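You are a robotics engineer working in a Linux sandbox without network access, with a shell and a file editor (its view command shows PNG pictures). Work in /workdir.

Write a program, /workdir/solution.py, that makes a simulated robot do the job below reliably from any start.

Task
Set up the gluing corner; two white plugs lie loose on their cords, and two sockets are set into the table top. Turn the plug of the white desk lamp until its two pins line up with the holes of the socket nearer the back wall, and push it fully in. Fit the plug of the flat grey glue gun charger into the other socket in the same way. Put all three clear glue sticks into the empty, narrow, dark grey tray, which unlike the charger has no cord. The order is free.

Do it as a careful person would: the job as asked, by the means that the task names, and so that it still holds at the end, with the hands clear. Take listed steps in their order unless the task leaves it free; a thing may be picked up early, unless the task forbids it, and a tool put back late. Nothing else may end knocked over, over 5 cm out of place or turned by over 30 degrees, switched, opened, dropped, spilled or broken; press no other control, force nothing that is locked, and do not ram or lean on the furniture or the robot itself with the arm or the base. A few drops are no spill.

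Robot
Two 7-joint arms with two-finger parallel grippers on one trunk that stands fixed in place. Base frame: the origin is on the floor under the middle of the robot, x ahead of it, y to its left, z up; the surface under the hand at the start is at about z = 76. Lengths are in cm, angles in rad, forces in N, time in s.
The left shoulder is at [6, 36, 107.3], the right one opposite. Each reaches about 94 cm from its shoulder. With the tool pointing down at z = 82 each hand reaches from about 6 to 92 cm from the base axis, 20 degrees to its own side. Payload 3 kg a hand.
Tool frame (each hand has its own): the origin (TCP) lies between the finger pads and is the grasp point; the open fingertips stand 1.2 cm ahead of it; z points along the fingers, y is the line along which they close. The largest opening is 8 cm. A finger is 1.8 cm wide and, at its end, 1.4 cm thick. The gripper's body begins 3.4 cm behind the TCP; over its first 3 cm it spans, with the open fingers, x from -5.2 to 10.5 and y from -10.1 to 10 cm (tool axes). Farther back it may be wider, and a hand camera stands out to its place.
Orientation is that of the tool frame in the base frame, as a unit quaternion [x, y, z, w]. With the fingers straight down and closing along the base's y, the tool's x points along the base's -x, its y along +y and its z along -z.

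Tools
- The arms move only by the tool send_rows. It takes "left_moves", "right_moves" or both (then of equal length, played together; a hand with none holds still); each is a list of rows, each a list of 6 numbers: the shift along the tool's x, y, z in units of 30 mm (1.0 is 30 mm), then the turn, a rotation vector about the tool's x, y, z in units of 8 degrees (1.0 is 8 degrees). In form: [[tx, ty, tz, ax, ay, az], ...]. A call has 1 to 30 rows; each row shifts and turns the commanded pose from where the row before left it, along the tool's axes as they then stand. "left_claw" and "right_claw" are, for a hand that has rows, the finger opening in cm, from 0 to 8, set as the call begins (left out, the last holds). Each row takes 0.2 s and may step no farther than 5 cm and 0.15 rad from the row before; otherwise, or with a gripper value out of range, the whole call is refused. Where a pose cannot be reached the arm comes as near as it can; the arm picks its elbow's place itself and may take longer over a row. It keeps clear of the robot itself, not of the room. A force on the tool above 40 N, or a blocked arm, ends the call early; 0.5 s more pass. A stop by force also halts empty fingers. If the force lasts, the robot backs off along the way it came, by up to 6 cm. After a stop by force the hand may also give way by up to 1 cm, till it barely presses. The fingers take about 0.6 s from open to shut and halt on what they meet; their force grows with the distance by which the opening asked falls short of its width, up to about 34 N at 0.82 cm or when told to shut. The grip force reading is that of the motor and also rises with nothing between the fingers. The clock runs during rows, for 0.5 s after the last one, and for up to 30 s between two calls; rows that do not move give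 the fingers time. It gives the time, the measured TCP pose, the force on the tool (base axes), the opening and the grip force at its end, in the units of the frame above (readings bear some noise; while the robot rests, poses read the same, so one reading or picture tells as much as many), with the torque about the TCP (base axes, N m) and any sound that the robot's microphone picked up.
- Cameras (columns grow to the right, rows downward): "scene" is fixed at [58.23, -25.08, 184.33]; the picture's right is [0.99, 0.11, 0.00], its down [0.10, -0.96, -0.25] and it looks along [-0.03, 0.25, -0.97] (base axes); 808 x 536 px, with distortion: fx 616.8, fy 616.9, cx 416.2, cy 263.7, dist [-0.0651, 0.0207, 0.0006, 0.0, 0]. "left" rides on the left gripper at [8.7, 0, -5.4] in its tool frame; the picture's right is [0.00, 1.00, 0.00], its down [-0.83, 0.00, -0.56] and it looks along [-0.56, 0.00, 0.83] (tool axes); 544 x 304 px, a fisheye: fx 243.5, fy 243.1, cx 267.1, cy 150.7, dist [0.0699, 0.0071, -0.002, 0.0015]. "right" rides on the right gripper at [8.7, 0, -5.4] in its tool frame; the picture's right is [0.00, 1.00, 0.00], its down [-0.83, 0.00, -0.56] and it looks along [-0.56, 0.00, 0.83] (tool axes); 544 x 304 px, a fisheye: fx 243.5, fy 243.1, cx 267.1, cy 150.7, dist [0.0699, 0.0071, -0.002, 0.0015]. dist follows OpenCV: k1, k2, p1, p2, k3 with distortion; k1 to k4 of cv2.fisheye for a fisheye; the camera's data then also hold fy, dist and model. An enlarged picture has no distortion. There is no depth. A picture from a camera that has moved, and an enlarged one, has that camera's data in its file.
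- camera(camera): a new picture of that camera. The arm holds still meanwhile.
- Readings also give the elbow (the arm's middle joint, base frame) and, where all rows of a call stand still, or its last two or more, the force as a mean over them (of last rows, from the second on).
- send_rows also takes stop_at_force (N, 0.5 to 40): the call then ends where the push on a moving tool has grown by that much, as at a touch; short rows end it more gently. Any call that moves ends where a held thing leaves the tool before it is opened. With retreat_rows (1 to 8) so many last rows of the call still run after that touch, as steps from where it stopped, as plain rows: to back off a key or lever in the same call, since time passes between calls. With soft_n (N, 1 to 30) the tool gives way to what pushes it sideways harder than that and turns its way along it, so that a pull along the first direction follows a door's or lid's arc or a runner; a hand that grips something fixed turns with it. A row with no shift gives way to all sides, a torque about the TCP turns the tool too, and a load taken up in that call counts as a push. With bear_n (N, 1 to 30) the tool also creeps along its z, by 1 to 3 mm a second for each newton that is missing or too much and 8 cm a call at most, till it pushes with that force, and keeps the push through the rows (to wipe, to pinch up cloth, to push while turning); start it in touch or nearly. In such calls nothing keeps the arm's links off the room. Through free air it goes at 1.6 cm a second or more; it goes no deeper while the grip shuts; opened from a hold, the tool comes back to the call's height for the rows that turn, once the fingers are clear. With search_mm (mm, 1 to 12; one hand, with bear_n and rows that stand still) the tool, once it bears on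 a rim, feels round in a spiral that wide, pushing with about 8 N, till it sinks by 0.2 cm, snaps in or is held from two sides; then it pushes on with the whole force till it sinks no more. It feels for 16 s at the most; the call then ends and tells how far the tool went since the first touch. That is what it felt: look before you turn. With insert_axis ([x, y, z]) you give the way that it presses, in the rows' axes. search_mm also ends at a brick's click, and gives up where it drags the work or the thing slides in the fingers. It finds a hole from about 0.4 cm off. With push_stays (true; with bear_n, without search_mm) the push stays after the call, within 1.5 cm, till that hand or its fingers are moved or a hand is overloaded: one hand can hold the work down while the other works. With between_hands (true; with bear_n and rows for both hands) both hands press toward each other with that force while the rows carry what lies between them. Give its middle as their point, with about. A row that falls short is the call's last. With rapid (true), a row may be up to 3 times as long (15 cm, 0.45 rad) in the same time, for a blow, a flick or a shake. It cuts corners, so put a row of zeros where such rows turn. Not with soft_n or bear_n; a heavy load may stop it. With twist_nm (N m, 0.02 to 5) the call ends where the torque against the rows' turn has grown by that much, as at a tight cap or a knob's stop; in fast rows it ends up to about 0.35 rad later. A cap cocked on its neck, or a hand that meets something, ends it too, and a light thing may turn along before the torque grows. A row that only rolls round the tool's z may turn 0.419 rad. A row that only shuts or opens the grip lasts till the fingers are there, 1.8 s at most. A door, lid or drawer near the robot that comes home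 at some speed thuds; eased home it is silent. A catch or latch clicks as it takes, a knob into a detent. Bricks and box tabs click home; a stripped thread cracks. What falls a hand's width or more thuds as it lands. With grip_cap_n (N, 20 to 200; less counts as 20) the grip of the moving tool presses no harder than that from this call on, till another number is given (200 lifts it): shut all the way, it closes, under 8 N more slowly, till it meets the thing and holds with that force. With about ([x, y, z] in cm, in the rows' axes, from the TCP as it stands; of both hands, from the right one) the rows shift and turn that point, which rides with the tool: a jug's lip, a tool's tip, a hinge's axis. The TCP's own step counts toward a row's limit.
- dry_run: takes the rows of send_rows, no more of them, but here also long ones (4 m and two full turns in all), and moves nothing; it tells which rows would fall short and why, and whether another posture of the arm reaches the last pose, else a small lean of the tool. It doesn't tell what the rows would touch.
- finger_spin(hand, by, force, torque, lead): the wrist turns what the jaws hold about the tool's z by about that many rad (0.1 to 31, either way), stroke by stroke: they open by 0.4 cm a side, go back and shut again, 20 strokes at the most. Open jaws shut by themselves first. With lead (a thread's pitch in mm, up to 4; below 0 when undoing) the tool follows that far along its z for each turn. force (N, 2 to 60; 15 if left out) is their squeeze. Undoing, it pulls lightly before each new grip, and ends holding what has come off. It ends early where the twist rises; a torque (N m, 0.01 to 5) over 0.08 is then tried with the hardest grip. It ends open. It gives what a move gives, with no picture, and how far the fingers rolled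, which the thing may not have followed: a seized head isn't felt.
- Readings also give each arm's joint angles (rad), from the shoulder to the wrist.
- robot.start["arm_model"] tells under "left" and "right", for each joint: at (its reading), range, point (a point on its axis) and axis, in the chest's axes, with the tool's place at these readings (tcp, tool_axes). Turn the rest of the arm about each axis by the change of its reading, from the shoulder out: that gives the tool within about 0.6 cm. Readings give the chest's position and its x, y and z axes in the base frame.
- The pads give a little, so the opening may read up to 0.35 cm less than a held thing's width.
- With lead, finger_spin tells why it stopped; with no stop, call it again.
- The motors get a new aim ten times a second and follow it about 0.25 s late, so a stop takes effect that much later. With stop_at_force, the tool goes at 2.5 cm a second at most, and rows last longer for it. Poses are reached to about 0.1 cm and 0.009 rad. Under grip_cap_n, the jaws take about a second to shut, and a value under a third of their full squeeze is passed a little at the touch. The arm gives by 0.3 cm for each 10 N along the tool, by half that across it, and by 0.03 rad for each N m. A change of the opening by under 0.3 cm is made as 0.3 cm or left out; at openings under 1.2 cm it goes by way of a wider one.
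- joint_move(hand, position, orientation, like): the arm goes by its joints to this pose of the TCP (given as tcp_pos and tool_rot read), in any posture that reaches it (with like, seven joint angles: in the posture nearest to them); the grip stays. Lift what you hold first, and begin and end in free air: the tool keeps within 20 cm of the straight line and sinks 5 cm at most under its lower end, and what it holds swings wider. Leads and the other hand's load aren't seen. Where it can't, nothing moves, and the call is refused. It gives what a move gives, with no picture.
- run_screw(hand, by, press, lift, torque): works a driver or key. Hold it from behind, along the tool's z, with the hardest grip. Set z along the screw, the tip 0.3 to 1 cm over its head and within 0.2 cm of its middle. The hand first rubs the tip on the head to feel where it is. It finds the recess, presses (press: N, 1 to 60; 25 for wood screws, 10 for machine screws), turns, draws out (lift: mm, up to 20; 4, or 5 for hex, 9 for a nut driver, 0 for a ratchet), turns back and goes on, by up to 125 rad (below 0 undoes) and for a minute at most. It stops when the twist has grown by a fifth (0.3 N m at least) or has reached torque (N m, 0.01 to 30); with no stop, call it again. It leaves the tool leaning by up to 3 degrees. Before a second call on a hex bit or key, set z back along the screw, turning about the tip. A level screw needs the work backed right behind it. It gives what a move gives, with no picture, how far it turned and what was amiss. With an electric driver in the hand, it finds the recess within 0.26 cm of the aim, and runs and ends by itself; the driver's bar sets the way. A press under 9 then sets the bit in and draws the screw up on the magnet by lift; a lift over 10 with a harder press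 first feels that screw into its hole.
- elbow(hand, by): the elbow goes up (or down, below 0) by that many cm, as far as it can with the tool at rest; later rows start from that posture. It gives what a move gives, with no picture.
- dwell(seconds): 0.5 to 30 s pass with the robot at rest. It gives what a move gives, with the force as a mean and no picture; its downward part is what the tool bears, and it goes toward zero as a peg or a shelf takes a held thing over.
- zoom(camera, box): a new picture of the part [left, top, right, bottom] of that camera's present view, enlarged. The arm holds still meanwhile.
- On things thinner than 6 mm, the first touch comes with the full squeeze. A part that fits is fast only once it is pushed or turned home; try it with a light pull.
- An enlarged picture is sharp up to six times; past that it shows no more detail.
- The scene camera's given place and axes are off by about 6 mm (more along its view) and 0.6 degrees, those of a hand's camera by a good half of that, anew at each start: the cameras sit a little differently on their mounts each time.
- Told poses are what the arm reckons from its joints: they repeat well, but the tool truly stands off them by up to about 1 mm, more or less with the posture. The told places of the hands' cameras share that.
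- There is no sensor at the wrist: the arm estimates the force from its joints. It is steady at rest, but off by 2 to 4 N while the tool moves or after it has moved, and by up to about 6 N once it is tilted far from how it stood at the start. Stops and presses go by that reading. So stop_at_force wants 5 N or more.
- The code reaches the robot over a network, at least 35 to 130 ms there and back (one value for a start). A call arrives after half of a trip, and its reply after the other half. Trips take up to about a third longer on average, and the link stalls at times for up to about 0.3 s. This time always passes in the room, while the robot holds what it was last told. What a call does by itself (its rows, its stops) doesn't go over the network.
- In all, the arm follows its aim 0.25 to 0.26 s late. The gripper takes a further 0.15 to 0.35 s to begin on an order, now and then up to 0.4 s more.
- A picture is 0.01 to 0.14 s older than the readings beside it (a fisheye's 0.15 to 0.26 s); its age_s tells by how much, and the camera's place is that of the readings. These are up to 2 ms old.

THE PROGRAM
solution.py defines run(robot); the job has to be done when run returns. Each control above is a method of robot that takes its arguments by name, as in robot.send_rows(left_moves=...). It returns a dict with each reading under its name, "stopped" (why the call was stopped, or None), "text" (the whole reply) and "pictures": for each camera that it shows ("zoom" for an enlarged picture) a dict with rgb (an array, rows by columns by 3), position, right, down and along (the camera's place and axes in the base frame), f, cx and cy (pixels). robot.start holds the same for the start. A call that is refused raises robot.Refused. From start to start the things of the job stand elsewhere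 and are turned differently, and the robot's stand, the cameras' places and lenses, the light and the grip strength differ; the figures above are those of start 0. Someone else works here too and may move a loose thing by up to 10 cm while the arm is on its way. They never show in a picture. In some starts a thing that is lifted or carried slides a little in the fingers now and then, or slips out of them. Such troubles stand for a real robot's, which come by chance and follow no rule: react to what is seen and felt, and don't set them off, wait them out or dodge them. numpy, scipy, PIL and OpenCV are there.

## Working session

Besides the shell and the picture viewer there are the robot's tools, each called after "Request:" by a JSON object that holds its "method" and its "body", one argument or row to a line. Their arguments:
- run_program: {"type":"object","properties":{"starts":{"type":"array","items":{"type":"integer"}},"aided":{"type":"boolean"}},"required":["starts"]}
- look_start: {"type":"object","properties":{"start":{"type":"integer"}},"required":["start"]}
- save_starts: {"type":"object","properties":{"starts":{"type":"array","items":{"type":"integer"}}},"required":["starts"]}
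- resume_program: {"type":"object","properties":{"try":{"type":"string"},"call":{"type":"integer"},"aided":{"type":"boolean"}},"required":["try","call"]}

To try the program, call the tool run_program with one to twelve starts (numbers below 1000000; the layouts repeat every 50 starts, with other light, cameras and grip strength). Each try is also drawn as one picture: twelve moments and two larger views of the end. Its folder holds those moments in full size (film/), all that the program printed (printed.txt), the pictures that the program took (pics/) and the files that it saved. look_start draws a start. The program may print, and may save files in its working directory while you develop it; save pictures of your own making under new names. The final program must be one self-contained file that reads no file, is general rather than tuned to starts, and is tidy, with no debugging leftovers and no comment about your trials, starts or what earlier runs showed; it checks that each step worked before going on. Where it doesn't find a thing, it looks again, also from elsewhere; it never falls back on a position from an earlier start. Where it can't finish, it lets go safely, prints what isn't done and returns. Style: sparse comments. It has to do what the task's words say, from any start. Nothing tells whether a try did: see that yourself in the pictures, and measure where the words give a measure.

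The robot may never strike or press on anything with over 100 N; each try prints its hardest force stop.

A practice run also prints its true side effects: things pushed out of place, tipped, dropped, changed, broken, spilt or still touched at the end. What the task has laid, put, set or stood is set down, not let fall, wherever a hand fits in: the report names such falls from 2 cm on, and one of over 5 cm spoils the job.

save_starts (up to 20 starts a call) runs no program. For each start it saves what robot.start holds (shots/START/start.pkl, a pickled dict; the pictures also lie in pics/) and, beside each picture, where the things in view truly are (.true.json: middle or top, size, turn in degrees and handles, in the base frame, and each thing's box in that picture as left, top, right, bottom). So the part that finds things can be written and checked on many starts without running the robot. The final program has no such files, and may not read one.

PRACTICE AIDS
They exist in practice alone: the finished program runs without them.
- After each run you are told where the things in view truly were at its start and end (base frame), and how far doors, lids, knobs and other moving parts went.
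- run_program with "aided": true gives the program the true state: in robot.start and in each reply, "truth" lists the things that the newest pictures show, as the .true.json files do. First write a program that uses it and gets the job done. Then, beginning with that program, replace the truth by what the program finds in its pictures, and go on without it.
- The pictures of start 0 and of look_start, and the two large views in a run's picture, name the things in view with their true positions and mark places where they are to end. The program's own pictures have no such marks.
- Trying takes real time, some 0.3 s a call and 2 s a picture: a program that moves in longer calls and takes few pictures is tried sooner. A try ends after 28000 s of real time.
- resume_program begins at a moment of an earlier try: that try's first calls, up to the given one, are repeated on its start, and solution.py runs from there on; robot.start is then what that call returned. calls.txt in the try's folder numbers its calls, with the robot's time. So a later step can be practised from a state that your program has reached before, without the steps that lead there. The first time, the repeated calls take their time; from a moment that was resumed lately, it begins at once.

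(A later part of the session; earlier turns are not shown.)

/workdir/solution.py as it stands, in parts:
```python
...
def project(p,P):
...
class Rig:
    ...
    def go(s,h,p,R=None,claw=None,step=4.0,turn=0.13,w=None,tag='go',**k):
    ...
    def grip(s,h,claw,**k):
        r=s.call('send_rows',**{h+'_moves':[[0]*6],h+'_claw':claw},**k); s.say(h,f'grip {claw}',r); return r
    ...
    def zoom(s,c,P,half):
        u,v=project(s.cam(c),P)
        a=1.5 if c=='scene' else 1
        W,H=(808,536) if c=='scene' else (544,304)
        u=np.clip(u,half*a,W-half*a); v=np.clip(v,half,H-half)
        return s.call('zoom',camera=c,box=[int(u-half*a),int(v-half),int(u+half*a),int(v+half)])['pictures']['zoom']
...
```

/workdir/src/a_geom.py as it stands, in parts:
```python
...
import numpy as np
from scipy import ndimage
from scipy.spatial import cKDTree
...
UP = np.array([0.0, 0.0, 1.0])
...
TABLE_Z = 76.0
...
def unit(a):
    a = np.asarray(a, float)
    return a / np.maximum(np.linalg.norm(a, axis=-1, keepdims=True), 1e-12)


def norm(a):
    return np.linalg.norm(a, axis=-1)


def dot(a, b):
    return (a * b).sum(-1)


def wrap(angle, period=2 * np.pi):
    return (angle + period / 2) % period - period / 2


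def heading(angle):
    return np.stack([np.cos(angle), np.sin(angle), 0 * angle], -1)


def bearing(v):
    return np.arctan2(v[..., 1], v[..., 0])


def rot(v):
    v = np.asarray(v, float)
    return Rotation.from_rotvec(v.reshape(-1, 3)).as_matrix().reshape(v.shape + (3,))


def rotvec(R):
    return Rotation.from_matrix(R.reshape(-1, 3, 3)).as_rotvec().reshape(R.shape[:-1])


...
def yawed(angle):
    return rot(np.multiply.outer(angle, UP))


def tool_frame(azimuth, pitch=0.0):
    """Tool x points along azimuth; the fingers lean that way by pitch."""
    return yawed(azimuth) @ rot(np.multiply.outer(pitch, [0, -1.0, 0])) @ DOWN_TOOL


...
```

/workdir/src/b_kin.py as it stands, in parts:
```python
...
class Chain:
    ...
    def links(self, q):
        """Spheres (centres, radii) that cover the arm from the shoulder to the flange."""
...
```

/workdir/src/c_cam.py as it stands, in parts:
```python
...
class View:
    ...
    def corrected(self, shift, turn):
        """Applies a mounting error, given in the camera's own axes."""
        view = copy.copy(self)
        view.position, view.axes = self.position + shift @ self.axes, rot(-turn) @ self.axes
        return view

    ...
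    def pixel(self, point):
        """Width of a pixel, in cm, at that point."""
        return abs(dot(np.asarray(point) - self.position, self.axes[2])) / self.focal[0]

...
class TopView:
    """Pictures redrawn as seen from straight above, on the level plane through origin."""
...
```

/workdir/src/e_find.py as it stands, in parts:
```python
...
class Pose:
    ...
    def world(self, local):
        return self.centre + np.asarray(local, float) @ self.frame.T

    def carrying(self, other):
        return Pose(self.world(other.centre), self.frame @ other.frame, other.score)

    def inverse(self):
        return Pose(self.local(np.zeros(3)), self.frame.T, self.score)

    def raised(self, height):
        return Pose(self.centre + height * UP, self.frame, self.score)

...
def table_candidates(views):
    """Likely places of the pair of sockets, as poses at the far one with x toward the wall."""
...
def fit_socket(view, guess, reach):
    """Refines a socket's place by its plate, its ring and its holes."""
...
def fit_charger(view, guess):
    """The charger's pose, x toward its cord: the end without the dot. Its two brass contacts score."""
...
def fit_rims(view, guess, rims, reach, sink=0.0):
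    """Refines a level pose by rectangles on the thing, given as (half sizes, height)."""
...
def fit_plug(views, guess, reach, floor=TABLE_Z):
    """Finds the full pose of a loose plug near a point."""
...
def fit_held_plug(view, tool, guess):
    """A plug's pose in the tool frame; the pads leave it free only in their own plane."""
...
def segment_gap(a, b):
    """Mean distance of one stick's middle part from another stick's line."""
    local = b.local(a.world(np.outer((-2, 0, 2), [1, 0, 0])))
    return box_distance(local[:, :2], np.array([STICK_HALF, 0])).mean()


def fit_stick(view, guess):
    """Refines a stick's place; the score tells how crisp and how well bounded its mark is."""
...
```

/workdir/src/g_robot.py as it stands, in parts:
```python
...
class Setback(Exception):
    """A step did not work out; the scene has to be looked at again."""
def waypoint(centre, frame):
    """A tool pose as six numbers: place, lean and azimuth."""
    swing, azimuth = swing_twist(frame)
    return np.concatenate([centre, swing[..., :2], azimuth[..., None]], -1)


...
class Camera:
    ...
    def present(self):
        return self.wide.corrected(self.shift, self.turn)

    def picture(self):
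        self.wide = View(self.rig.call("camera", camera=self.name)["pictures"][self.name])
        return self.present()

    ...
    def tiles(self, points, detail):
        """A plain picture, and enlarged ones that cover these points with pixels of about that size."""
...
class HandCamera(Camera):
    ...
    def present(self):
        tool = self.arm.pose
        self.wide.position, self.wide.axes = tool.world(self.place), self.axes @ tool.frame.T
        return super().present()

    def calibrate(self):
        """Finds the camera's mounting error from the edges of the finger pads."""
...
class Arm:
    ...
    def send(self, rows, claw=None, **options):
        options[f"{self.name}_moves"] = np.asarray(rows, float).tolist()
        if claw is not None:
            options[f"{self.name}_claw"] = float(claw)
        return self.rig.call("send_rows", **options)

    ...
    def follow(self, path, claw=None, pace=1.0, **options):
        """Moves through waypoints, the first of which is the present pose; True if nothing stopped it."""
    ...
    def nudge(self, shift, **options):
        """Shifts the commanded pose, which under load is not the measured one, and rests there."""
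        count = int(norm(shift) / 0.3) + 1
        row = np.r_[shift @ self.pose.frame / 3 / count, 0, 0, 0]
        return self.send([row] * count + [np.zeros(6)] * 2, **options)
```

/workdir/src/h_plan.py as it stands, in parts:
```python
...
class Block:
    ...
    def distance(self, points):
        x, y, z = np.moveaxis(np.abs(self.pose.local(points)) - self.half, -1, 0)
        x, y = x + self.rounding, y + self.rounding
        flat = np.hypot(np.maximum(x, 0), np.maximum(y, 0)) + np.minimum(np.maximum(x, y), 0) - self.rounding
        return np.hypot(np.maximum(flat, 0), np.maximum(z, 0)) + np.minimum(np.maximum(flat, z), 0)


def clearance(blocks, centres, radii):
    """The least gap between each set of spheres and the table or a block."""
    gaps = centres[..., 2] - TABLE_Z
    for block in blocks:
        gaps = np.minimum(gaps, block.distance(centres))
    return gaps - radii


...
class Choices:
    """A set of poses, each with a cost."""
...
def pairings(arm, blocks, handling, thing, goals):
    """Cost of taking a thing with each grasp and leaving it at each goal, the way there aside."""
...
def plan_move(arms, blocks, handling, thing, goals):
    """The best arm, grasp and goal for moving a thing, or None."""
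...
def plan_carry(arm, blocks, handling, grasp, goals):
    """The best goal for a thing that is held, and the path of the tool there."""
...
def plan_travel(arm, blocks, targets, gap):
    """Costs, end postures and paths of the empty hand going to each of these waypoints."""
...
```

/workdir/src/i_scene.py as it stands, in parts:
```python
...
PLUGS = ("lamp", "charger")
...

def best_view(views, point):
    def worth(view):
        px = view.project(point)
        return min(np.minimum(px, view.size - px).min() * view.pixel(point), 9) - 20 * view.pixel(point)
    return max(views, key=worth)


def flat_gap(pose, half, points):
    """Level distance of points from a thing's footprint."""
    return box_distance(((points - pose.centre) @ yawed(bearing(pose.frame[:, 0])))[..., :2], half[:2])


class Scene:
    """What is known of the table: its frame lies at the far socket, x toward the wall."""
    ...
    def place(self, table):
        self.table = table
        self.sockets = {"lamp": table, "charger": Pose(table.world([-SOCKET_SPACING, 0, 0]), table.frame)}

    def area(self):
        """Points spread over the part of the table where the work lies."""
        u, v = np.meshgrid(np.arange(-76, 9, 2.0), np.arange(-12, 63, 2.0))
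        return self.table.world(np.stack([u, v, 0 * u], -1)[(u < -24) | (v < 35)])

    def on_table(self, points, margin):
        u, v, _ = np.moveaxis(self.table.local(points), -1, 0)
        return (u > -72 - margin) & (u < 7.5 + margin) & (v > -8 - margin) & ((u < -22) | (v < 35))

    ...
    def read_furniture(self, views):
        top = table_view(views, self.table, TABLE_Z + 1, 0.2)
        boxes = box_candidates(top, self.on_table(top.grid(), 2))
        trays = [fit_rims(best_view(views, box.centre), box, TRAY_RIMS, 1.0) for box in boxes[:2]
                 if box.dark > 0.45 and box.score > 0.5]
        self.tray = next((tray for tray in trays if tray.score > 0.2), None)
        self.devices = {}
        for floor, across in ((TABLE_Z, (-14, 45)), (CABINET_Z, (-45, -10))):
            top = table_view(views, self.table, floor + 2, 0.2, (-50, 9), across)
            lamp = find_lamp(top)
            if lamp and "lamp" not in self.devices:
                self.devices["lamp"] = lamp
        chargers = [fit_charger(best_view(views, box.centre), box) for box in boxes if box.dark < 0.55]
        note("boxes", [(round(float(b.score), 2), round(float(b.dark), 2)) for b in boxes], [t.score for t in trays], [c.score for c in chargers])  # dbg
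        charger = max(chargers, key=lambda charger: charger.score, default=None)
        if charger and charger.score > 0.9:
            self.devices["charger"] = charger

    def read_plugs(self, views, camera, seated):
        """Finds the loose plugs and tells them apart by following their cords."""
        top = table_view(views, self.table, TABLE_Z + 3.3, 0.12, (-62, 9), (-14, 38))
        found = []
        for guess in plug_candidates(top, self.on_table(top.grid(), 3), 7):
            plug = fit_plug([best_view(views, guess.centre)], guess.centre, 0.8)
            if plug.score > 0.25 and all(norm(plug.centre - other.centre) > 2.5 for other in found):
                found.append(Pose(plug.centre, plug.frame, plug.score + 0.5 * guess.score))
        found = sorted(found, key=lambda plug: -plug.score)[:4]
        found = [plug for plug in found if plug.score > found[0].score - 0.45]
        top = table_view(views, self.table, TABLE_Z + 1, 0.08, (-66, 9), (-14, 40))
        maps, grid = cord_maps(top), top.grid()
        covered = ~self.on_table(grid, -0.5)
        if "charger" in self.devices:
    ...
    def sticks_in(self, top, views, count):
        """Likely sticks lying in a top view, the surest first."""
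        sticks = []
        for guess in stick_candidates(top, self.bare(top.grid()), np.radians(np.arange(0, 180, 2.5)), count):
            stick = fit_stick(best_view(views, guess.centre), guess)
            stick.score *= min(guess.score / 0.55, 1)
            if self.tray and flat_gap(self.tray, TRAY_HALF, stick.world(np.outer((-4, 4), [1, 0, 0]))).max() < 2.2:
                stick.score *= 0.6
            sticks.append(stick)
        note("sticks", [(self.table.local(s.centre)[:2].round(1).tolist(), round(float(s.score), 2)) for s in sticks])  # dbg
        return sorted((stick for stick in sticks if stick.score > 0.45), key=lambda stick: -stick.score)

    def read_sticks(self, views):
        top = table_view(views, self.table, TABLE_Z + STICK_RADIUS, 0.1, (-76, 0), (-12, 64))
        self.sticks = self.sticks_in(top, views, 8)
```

```bash
cd /workdir && python3 - <<'E'
s=open('/workdir/src/i_scene.py').read()
old=s[s.index("def best_view("):s.index("def flat_gap(")]
new='''class Survey(list):
    """Pictures from one camera, to which a closer one is added where they show a place badly."""

    def __init__(self, camera, views):
        super().__init__(views)
        self.camera = camera

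    def showing(self, point, radius, detail=0.1):
        def margin(view):
            px = view.project(point)
            return min(np.minimum(px, view.size - px).min() * view.pixel(point), radius)
        view = max(self, key=lambda view: margin(view) - 20 * view.pixel(point))
        if margin(view) < min(radius, margin(self[0]) - 1) or view.pixel(point) > detail:
            if margin(self[0]) > 0 and self.camera:
                view = self.camera.zoom(point, radius)
                self.append(view)
        return view


'''
s=s.replace(old,new)
s=s.replace("fit_rims(best_view(views, box.centre), box","fit_rims(views.showing(box.centre, 8), box")
s=s.replace("fit_charger(best_view(views, box.centre), box)","fit_charger(views.showing(box.centre, 8), box)")
s=s.replace("fit_plug([best_view(views, guess.centre)], guess.centre","fit_plug([views.showing(guess.centre, 4)], guess.centre")
s=s.replace("fit_stick(best_view(views, guess.centre), guess)","fit_stick(views.showing(guess.centre, 7), guess)")
s=s.replace("charger.score > 0.9","charger.score > 0.8").replace("def read_plugs(self, views, camera, seated)","def read_plugs(self, views)")
open('/workdir/src/i_scene.py','w').write(s)
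E
cat > src/j_job.py <<'E'
# ---------------------------------------------------------------- the job

SEATED = np.array([0, 0, PLUG_HALF[2]])
PIN_LENGTH = 1.85


def tool_error(arm, target):
    return norm(arm.pose.centre - target.centre), norm(rotvec(arm.pose.frame.T @ target.frame))


def squared(plug):
    """The plug as the fingers will leave it: a small roll is taken out as they close."""
    x = plug.frame[:, 0]
    roll = np.clip(np.arcsin(x[2]), -0.3, 0.3)
    return Pose(plug.centre, rot(unit(np.cross(UP, x)) * roll) @ plug.frame, plug.score)


class Job:
    def __init__(self, robot):
        self.rig = Rig(robot)
        self.scene = None
        self.seated, self.stowed = set(), 0
        self.landmarks = {}

    # -- getting about

    def travel(self, arm, target, claw=None, without=()):
        gap = arm.gap if claw is None else claw
        costs, _, paths = plan_travel(arm, self.scene.blocks(*without), waypoint(target.centre, target.frame)[None], gap)
        note("travel", arm.name, target.centre, costs[0])  # dbg
        if costs[0] >= BLOCKED:
            raise Setback("there is no clear way for the arm")
        if not arm.follow(paths[0], claw):
            raise Setback("the arm met something on its way")

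    def park(self, arm):
        """Takes an arm to a place where it hides little from the overhead camera."""
        spots = [(40, 48, 106), (30, 56, 106), (42, 34, 108), (24, 62, 104), (48, 58, 108), (32, 40, 108)]
        targets = np.array([(x, arm.side * y, z, 0, 0, np.pi + arm.side * 0.26) for x, y, z in spots])
        costs, joints, paths = plan_travel(arm, self.scene.blocks(), targets, arm.gap)
        centres, radii = arm.chain.links(joints)
        centres = np.concatenate([centres, targets[:, None, :3] + 6 * UP], 1)
        eye = self.rig.overhead.wide.position
        rays = unit(self.scene.area() - eye)
        offside = norm(np.cross((centres - eye)[:, :, None], rays))
        hidden = (offside < np.r_[radii + 1, 11][:, None]).any(1).mean(1)
        best = (costs + 60 * hidden + 0.1 * np.arange(len(spots))).argmin()
        note("park", arm.name, best, costs, hidden)  # dbg
        if norm(targets[best, :3] - arm.pose.centre) > 1.5:
            arm.follow(paths[best])

    def settle(self, arm, target):
        for _ in range(2):
            if norm(arm.pose.centre - target.centre) > 0.08 or tool_error(arm, target)[1] > 0.015:
                arm.go(target.centre, target.frame, pace=0.5)

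    # -- looking

    def find_table(self):
        camera = self.rig.overhead
        for attempt in range(3):
            for guess in table_candidates([camera.picture()])[:1 + attempt]:
                view = camera.zoom(guess.world([-SOCKET_SPACING / 2, 0, 0]), 17)
                far, near = (fit_socket(view, socket, 1.2) for socket in Scene(guess).sockets.values())
                note("table", guess.score, far.score, near.score)  # dbg
                if min(far.score, near.score) > 0.25 and far.score + near.score > 0.85:
                    self.scene = Scene(Pose(far.centre, yawed(bearing(far.centre - near.centre))))
                    self.landmarks = {"lamp": [far.centre, None], "charger": [near.centre, None]}
                    return
            for arm in self.rig.arms:
                arm.go([38 - 4 * attempt, arm.side * (46 + 8 * attempt), 108])
        raise Setback("the sockets cannot be seen")

    def measure_sockets(self):
        """Places the sockets by the hand camera, and corrects the overhead camera by them."""
        arm, scene = self.rig.arms[0], self.scene
        middle = scene.table.world([-SOCKET_SPACING / 2, 0, 0])
        out = bearing(middle - arm.chain.shoulder)
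        self.travel(arm, Pose(middle - 9 * heading(out) + 18 * UP, tool_frame(out + np.pi, -0.35)), 6.0)
        arm.camera.calibrate()
        found = [fit_socket(arm.camera.zoom(socket.centre, 8), socket, 3.0) for socket in scene.sockets.values()]
        note("sockets", [(s.centre, s.score) for s in found], [s.centre for s in scene.sockets.values()])  # dbg
        check("socket", found[0].centre), check("socket", found[1].centre)  # dbg
        if min(socket.score for socket in found) < 0.3:
            return
        camera = self.rig.overhead
        seen = camera.present().project([socket.centre for socket in scene.sockets.values()])
        real = np.array([socket.centre for socket in found])
        scale = np.array([0.6, 0.6, 1.0, 0.01, 0.01, 0.01])

        def misfit(x):
            view = camera.wide.corrected(*np.split(x * scale, 2))
            return np.r_[(view.project(real) - seen).ravel() * view.pixel(middle) / 0.1, x]

        camera.shift, camera.turn = np.split(optimize.least_squares(misfit, np.zeros(6)).x * scale, 2)
        frame = yawed(bearing(real[0] - real[1]))
        scene.place(Pose(real.mean(0) + frame[:, 0] * SOCKET_SPACING / 2, frame))

    def survey(self):
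        for arm in self.rig.arms:
            self.park(arm)
        camera = self.rig.overhead
        views = Survey(camera, camera.tiles(self.scene.area(), 0.08))
        self.scene.read_furniture(views)
        self.scene.read_plugs(views)
        for name, plug in self.scene.plugs.items(): check(name + " plug", plug.world([0, 0, -0.925]), plug.frame)  # dbg
        for name in list(self.seated):
            plug = self.scene.plugs.get(name)
            if plug is None or norm((plug.centre - self.scene.sockets[name].centre)[:2]) > 1.0:
                self.seated.remove(name)
        return views

    def look_at_plug(self, arm, plug):
        arm.camera.calibrate()
        found = fit_plug([arm.camera.zoom(plug.centre, 6)], plug.centre, 1.6)
        note("plug seen", found.centre - plug.centre, found.score, np.degrees(found.tilt))  # dbg
        check("plug", found.world([0, 0, -0.925]), found.frame)  # dbg
        if found.score < 0.25:
            raise Setback("the plug is not where it was")
        return squared(found)

    def look_at_held_plug(self, arm, held):
        if not 3.1 < arm.gap < 3.9:
            raise Setback("the plug is not squarely in the fingers")
        found = fit_held_plug(arm.camera.zoom(arm.pose.world(held.centre), 3.6), arm.pose, held)
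        note("held", found.centre, "was", held.centre, np.degrees(rotvec(found.frame @ held.frame.T)), found.score)  # dbg
        check("plug", arm.pose.carrying(found).world([0, 0, -0.925]), arm.pose.carrying(found).frame)  # dbg
        return found

    # -- handling

    def take(self, handling, thing, choose, look, without):
        """Goes over a thing, looks at it again and grasps it; returns the arm and the thing in its tool frame."""
        arms, looked = self.rig.arms, False
        for _ in range(4):
            plan = choose(arms, thing)
            if plan is None:
                raise Setback("no grasp was found")
            arm, tool = plan.arm, thing.carrying(plan.grasp)
            note("plan", arm.name, plan.cost, "grasp", plan.grasp.centre, np.degrees(np.arcsin(plan.grasp.frame[2, 0])), "goal", self.scene.table.local(plan.goal.centre))  # dbg
            shift, turn = tool_error(arm, tool.raised(HOVER))
            if looked and shift < 3 and turn < 0.5:
                break
            for other in self.rig.arms:
                if other is not arm and other.pose.centre[2] < TABLE_Z + 27:
                    self.park(other)
            self.travel(arm, tool.raised(HOVER), handling.opening, without)
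            thing, looked = look(arm, thing), True
        else:
            raise Setback("the thing keeps moving")
        arm.go(tool.centre + 3 * UP, tool.frame)
        reached = arm.go(tool.centre, tool.frame, pace=0.4, stop_at_force=12)
        if not reached and arm.pose.centre[2] > tool.centre[2] + 0.5:
            raise Setback("the fingers came down on something")
        arm.grip(0)
        return arm, arm.pose.inverse().carrying(thing)

    def let_go(self, arm, opening):
        arm.grip(opening)
        arm.go(arm.pose.centre + HOVER * UP, pace=0.5)

    def set_down(self, arm, handling, held, path):
        """Carries a thing along a planned path and leaves it on the table."""
        above = path.copy()
        above[-1, 2] += 0.8
        if not arm.follow(above, pace=0.6):
            raise Setback("the cord holds the thing back")
        arm.go(path[-1, :3], pace=0.3, stop_at_force=8)
        self.let_go(arm, handling.release)

    # -- plugs

    def cord_strain(self, name, plugs):
        """How far the cord would have to drag its device for the plug to stand at these poses."""
        outlet = self.scene.outlet(name)
        if outlet is None:
            return np.zeros(len(plugs))
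        return np.array([max(norm(plug.world([0, -5.3, 0]) - outlet) + 2.5 - CORD_LENGTH[name], 0) for plug in plugs])

    def socket_goals(self, name):
        socket = self.scene.sockets[name]
        poses = [Pose(socket.world(SEATED), socket.frame @ yawed(turn)) for turn in (np.pi / 2, -np.pi / 2)]
        strain = self.cord_strain(name, poses)
        return Choices([(pose.centre, pose.frame, 0.4 * more) for pose, more in zip(poses, strain - strain.min())])

    def staging_goals(self, name, blocks):
        """Places to stand a plug on, rated by how well it can be taken from there to its socket."""
        scene, goals, rows = self.scene, self.socket_goals(name), []
        socket = scene.sockets[name]
        spots = socket.world([(u, v, PIN_LENGTH + PLUG_HALF[2] - 0.85) for u in (-17, -13, -9.5, -4) for v in (1, 6, 10, 14)])
        spots = spots[scene.on_table(spots, -3) & (clearance(blocks, spots - 2 * UP, 0) > 1.0)]
        spots = spots[np.array([min(block.distance(spot - 2.6 * UP) for block in blocks) > 2.5 for spot in spots], bool)]
        for spot, turn in itertools.product(spots, np.radians([50, 90, 130, -50, -90, -130])):
            pose = Pose(spot, socket.frame @ yawed(turn))
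            costs, turning, _, _ = pairings(self.rig.arms[0], blocks, PLUG, pose, goals)
            cost = min((costs + 3 * turning).min(), 25) + 0.8 * self.cord_strain(name, [pose])[0]
            rows.append((spot, pose.frame, cost + 0.03 * norm(spot - socket.centre) + 2.5))
        return Choices(rows) if rows else None

    def connect(self, name):
        """Takes a plug to its socket, if need be by way of a place where it can be grasped anew."""
        scene, own = self.scene, (name + " plug",)
        blocks, final = scene.blocks(*own), self.socket_goals(name)
        staging = self.staging_goals(name, blocks)

        def choose(arms, plug):
            direct = plan_move(arms, blocks, PLUG, plug, final)
            if direct and direct.cost < 5 or staging is None:
                return direct
            plans = [direct, plan_move(arms, blocks, PLUG, plug, staging)]
            return min(filter(None, plans), key=lambda plan: plan.cost, default=None)

        for _ in range(3):
            arm, held = self.take(PLUG, squared(scene.plugs[name]), choose, self.look_at_plug, own)
            arm.go(arm.pose.centre + 2.5 * UP, pace=0.5)
            held = self.look_at_held_plug(arm, held)
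            goal, path = plan_carry(arm, blocks, PLUG, held.inverse(), final)
            if goal:
                self.insert(arm, name, held, goal, path)
                self.seated.add(name)
                return
            goal, path = plan_carry(arm, blocks, PLUG, held.inverse(), staging) if staging else (None, None)
            if not goal:
                raise Setback("the plug cannot be carried anywhere in this grasp")
            self.set_down(arm, PLUG, held, path)
            scene.plugs[name] = self.look_at_plug(arm, goal)
        raise Setback("no grasp suits the socket")

    def insert(self, arm, name, held, goal, path):
        socket = self.scene.sockets[name]
        lens = goal.carrying(held.inverse()).world(arm.camera.place) - goal.centre
        ahead, lift = unit(lens * [1, 1, 0]), 5.0
        shadow = max(dot(lens, ahead) + (2 - dot(lens, ahead)) * (lens[2] + lift + 1.2) / (lens[2] + z) for z in (-1.2, 1.2))
        path[-1, :3] += lift * UP - ahead * np.clip(shadow + 2.7, 0, 5)
        path[-2, :2] = path[-1, :2]
        path[-2, 2] = max(path[-2:, 2])
        if not arm.follow(path, pace=0.6):
            raise Setback("the cord holds the plug back")
        found = fit_socket(arm.camera.zoom(socket.centre, 5.5), socket, 0.8)
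        note("socket seen", found.centre - socket.centre, np.degrees(rotvec(found.frame @ socket.frame.T))[2], found.score)  # dbg
        check("socket", found.centre)  # dbg
        if found.score > 0.3:
            goal = Pose(found.world(SEATED), goal.frame)
        for height in (1.5, 0.5):
            held = self.look_at_held_plug(arm, held)
            target = goal.carrying(held.inverse()).raised(PIN_LENGTH + height)
            arm.go(target.centre, target.frame, pace=0.4)
        self.settle(arm, target)
        arm.nudge(np.zeros(3))
        rest = arm.force
        depth = lambda: goal.centre[2] + PIN_LENGTH - arm.pose.world(held.centre)[2]
        arm.go(target.centre - 1.3 * UP, target.frame, pace=0.1, stop_at_force=10)
        note("touch", depth(), arm.force - rest)  # dbg
        snapped = False
        if depth() < 0.35:
            reply = arm.send(np.zeros((2, 6)), bear_n=12, search_mm=4, insert_axis=(-UP @ arm.pose.frame).tolist())
            snapped = "snap" in reply["text"]
            note("search", depth(), arm.force - rest)  # dbg
        for _ in range(14):
            if snapped or depth() < 0.35:
                break
            load = arm.force - rest
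            if load[2] > 31:
                break
            reply = arm.nudge(np.clip(load / 40, -0.25, 0.25) * [1, 1, 0] - UP * np.clip((34 - load[2]) / 30, 0.1, 0.4))
            snapped = "snap" in reply["text"]
            note("push", depth(), arm.force - rest, snapped)  # dbg
        for _ in range(6):
            load = arm.force - rest
            if norm(load) < 6:
                break
            arm.nudge(np.clip(load / [40, 40, 25], -0.8, 0.8))
        held = self.look_at_held_plug(arm, held)
        note("end", depth(), arm.force - rest, snapped)  # dbg
        if not snapped:
            raise Setback("the plug did not snap in")
        self.let_go(arm, PLUG.release)
        self.scene.plugs[name] = goal
        self.look_at_plug(arm, goal)  # dbg

    # -- glue sticks

    def look_at_stick(self, arm, stick):
        arm.camera.calibrate()
        views = Survey(None, [arm.camera.zoom(stick.centre, 10)])
        top = TopView(views, stick.centre, 0.0, (-11, 11), (-11, 11), 0.1)
        found = [other for other in self.scene.sticks_in(top, views, 3) if segment_gap(other, stick) < 2]
        if not found:
            raise Setback("the glue stick is not where it was")
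        check("stick", found[0].centre, found[0].frame)  # dbg
        return found[0]

    def tray_goals(self):
        tray = self.scene.tray
        local = [0, (-0.4, 0.4, 0)[self.stowed % 3], -0.3 + 0.75 * (self.stowed > 0)]
        return Choices([(tray.world(local), tray.frame @ yawed(turn), 0) for turn in (0, np.pi)])

    def stow(self, stick):
        scene = self.scene
        blocks = scene.blocks("tray")
        choose = lambda arms, stick: plan_move(arms, blocks, STICK, stick, self.tray_goals())
        arm, held = self.take(STICK, stick, choose, self.look_at_stick, ())
        note("stick gap", arm.gap)  # dbg
        if not 0.25 < arm.gap < 1.0:
            raise Setback("the glue stick is not in the fingers")
        held.centre[1] = 0
        goal, path = plan_carry(arm, blocks, STICK, held.inverse(), self.tray_goals())
        if not goal:
            raise Setback("the tray is out of reach in this grasp")
        path[-1, 2] += HOVER
        arm.follow(path)
        tray = fit_rims(arm.camera.zoom(scene.tray.centre, 9), scene.tray, TRAY_RIMS, 1.5)
        note("tray", tray.centre - scene.tray.centre, tray.score, arm.gap)  # dbg
        check("tray", tray.centre, tray.frame)  # dbg
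        target = tray.carrying(scene.tray.inverse().carrying(goal)).carrying(held.inverse())
        scene.tray = tray
        arm.go(target.centre + 2.5 * UP, target.frame)
        self.settle(arm, target.raised(2.5))
        arm.camera.zoom(scene.tray.centre, 8)  # dbg
        arm.go(target.centre, target.frame, pace=0.3, stop_at_force=8)
        self.let_go(arm, STICK.release)
        arm.camera.zoom(scene.tray.centre, 8)  # dbg
        self.stowed += 1

    def recover(self):
        for arm in self.rig.arms:
            if arm.pose.centre[2] < TABLE_Z + 27:
                arm.grip(max(arm.gap + 1, 2))

    def work(self):
        self.find_table()
        self.measure_sockets()
        for _ in range(4):
            try:
                views = self.survey()
                for name in PLUGS:
                    if name not in self.seated and name in self.scene.plugs:
                        self.connect(name)
                        break
                else:
                    self.scene.read_sticks(views)
                    for stick in self.scene.sticks[:3 - self.stowed]:
                        self.stow(stick)
                    if self.stowed == 3:
                        break
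            except Setback as setback:
                print("Setback:", setback)
                note("SETBACK", setback)  # dbg
                self.recover()
        self.survey()
        self.rig.overhead.zoom(self.scene.tray.centre, 8)


def run(robot):
    Job(robot).work()
E
cat > dev/dbg.py <<'E'


import re as _re, time as _time
_S = {"clock": 0, "n": 0, "truth": None, "pic": 0}


def _fmt(x):
    if isinstance(x, np.ndarray): return "[" + " ".join(_fmt(v) for v in x) + "]"
    if isinstance(x, (float, np.floating)): return f"{x:.2f}"
    if isinstance(x, (list, tuple)): return "(" + " ".join(_fmt(v) for v in x) + ")"
    return str(x)


def note(*a):
    with open("log.txt", "a") as f:
        f.write(f"[{_S['n']} {_S['clock']:.0f}s] " + " ".join(_fmt(x) for x in a) + "\n")


def note_call(name, arguments, reply):
    _S["n"] += 1
    _S["clock"] = reply.get("clock", _S["clock"])
    if reply.get("truth"): _S["truth"] = reply["truth"]
    if reply.get("stopped"): note("   stopped:", reply["stopped"][:110])
    for line in reply["text"].split("\n"):
        if name not in ("zoom", "camera") and not line.startswith(("left_", "right_", "chest", "clock", "right joints", "left joints", "stopped in", "stops so far")):
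            note("   text:", line[:200])


def check(name, centre, frame=None):
    things = [t for t in _S["truth"] or [] if t["name"].endswith(name) and "centre" in t and t.get("size")]
    if not things: return
    t = min(things, key=lambda t: norm(np.array(t["centre"]) - centre))
    extra = [] if frame is None else ["yaw err", wrap(np.degrees(bearing(frame[:, 0])) - t["yaw"], 360 if "plug" in name else 180), "tilt", np.degrees(np.arccos(min(frame[2, 2], 1))), "true", t["tilt"]]
    note("      TRUTH", t["name"], "err", centre - t["centre"], "z", t["centre"][2], *extra)
E
sed -i 's/^from scipy import ndimage/from scipy import ndimage, optimize/' src/a_geom.py
cat > dev/build.py <<'E'
import sys,glob
s=''.join(open(f).read() for f in sorted(glob.glob('/workdir/src/*.py')))
if 'final' in sys.argv: s=''.join(l for l in s.splitlines(True) if not l.rstrip().endswith('# dbg'))
else: s+=open('/workdir/dev/dbg.py').read()
compile(s,'solution.py','exec')
open('/workdir/solution.py','w').write(s); print(len(s.splitlines()),'lines')
E
python3 dev/build.py
```

```text
1814 lines
```

Request:
{"method": "run_program", "body": {
  "starts": [0,13],
  "aided": true
}}

```text
start 0: the program ran to its end; ended at 159 s after 99 calls; force stops 0; side effects: none; picture: runs/010_start0/film.png
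truly, at the start (base frame, cm): glue gun charger plug middle [63.4, -22.7, 78.1], turned 162.0 degrees; socket middle [74.4, -19.5, 75.8], turned -92.0 degrees; craft lamp plug middle [73.6, 0.9, 77.8], turned -162.0 degrees; socket middle [93.9, -20.0, 75.8], turned -92.0 degrees; hot glue stick middle [43.5, 25.6, 76.3], turned -43.0 degrees; glue stick tray top [37.3, -0.1, 76.2], turned -163.0 degrees; hot glue stick middle [50.6, 6.0, 76.3], turned 138.0 degrees; hot glue stick middle [32.9, 17.2, 76.3], turned 34.0 degrees; silicone glue mat middle [59.2, 23.5, 76.1], turned -89.0 degrees; glue gun charger cord middle [65.2, -13.7, 77.2]; glue gun charger middle [61.9, -1.2, 77.0], turned -92.0 degrees; glue gun trigger middle [39.1, 47.1, 83.6], slid to -0.0 (shut 0.0, open 0.8); cordless glue gun middle [39.1, 45.2, 82.4], turned -92.0 degrees; glue stick tray middle [37.3, -0.1, 76.9], turned -163.0 degrees; lamp arm middle [86.4, 26.9, 117.2], turned to -60.0 degrees (shut -60.0, open 60.0); plain butterfly candle holder middle [88.6, 25.1, 81.4], turned -100.0 degrees
truly, at the end (base frame, cm): glue gun charger plug middle [63.4, -22.7, 78.1], turned 162.0 degrees; socket middle [74.4, -19.5, 75.8], turned -92.0 degrees; craft lamp plug middle [78.9, -6.5, 78.0], turned 119.0 degrees; socket middle [93.9, -20.0, 75.8], turned -92.0 degrees; hot glue stick middle [43.5, 25.6, 76.3], turned -43.0 degrees; glue stick tray top [37.3, -0.1, 76.2], turned -163.0 degrees; hot glue stick middle [50.6, 6.0, 76.3], turned 138.0 degrees; hot glue stick middle [32.9, 17.2, 76.3], turned 34.0 degrees; glue gun switch middle [39.2, 49.0, 89.1], slid to 0.0 (shut 0.0, open 0.7); glue gun trigger middle [39.1, 47.1, 83.6], slid to -0.0 (shut 0.0, open 0.8); cordless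 glue gun middle [39.1, 45.2, 82.4], turned -92.0 degrees; three-stone rhinestone strip middle [54.1, 63.3, 76.1], turned -145.0 degrees; polishing cloth middle [71.1, -55.6, 88.3], its own corners [[58.6, -42.2, 88.3], [57.6, -67.1, 88.3], [82.8, -68.4, 88.3], [83.8, -43.5, 88.4]], 100% lying open; jewelled butterfly candle holder middle [61.3, 58.2, 77.8], turned 152.0 degrees; four-stone rhinestone strip middle [57.2, 64.0, 76.1], turned 104.0 degrees; four-stone rhinestone strip middle [56.7, 66.0, 76.1], turned 104.0 degrees
truly, parts that move: glue gun trigger slides from 0 (shut) to 8 (open) mm: -0 at the start, -0 to -0 on the way, -0 at the end; lamp arm turns from -60 (shut) to 60 (open) degrees: -60 at the start, -60 to -60 on the way, -60 at the end; lamp key slides from 0 (shut) to 2 (open) mm: -0 at the start, -0 to -0 on the way, -0 at the end; glue gun switch slides from 0 (shut) to 7 (open) mm: 0 at the start, 0 to 0 on the way, 0 at the end
Setback: the plug is not where it was
Setback: the plug is not squarely in the fingers
Setback: the plug is not squarely in the fingers
Setback: the plug is not squarely in the fingers

start 13: the program ran to its end; ended at 234 s after 172 calls; force stops 0; side effects: none; picture: runs/010_start13/film.png
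truly, at the start (base frame, cm): glue gun charger plug middle [48.8, -25.4, 78.1], turned 39.0 degrees; socket middle [73.3, -28.3, 75.8], turned -95.0 degrees; craft lamp plug middle [79.1, -14.6, 78.1], turned 114.0 degrees; socket middle [92.7, -30.1, 75.8], turned -95.0 degrees; hot glue stick middle [28.2, 9.6, 76.3], turned -121.0 degrees; glue stick tray top [46.7, -2.3, 76.2], turned 23.0 degrees; hot glue stick middle [42.2, -17.6, 76.3], turned 115.0 degrees; hot glue stick middle [28.4, -7.5, 76.3], turned -93.0 degrees; glue stick tray middle [46.7, -2.3, 76.9], turned 23.0 degrees; silicone glue mat middle [60.9, 15.6, 76.1], turned -93.0 degrees; glue gun charger middle [62.0, -9.2, 77.0], turned -95.0 degrees; glue gun charger cord middle [56.9, -23.3, 77.6]; polishing cloth middle [67.6, -64.1, 88.3], its own corners [[56.1, -49.9, 88.3], [53.4, -74.7, 88.3], [78.4, -77.7, 88.3], [81.1, -52.9, 88.4]], 100% lying open; cordless glue gun middle [42.3, 38.6, 82.4], turned -95.0 degrees
truly, at the end (base frame, cm): glue gun charger plug middle [73.2, -28.3, 77.9], turned -95.0 degrees; socket middle [73.3, -28.3, 75.8], turned -95.0 degrees; craft lamp plug middle [92.7, -30.1, 77.2], turned 85.0 degrees; socket middle [92.7, -30.1, 75.8], turned -95.0 degrees; hot glue stick middle [28.2, 9.6, 76.3], turned -121.0 degrees; glue stick tray top [46.7, -2.3, 76.2], turned 23.0 degrees; hot glue stick middle [42.2, -17.6, 76.3], turned 115.0 degrees; hot glue stick middle [28.4, -7.5, 76.3], turned -93.0 degrees; cordless glue gun middle [42.3, 38.6, 82.4], turned -95.0 degrees; jewelled butterfly candle holder middle [65.4, 50.0, 77.8], turned 149.0 degrees; large rhinestone sheet middle [64.9, 59.8, 76.0], turned -78.0 degrees; tweezers middle [61.8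, 68.1, 76.5], turned 2.0 degrees; tweezers leg middle [61.2, 68.5, 76.4], turned to -0.0 degrees (shut 0.0, open 4.0); polishing cloth middle [67.6, -64.1, 88.3], its own corners [[56.1, -49.9, 88.3], [53.4, -74.7, 88.3], [78.4, -77.7, 88.3], [81.1, -52.9, 88.4]], 100% lying open; wax gem picker middle [63.4, 71.5, 76.3], turned -9.0 degrees
truly, parts that move: lamp key slides from 0 (shut) to 2 (open) mm: -0 at the start, -0 to -0 on the way, -0 at the end; tweezers leg turns from 0 (shut) to 4 (open) degrees: -0 at the start, -0 to -0 on the way, -0 at the end; glue gun switch slides from 0 (shut) to 7 (open) mm: 0 at the start, 0 to 0 on the way, 0 at the end; glue gun trigger slides from 0 (shut) to 8 (open) mm: -0 at the start, -0 to -0 on the way, -0 at the end
Setback: the plug did not snap in
Setback: the plug did not snap in
Setback: the plug did not snap in
```

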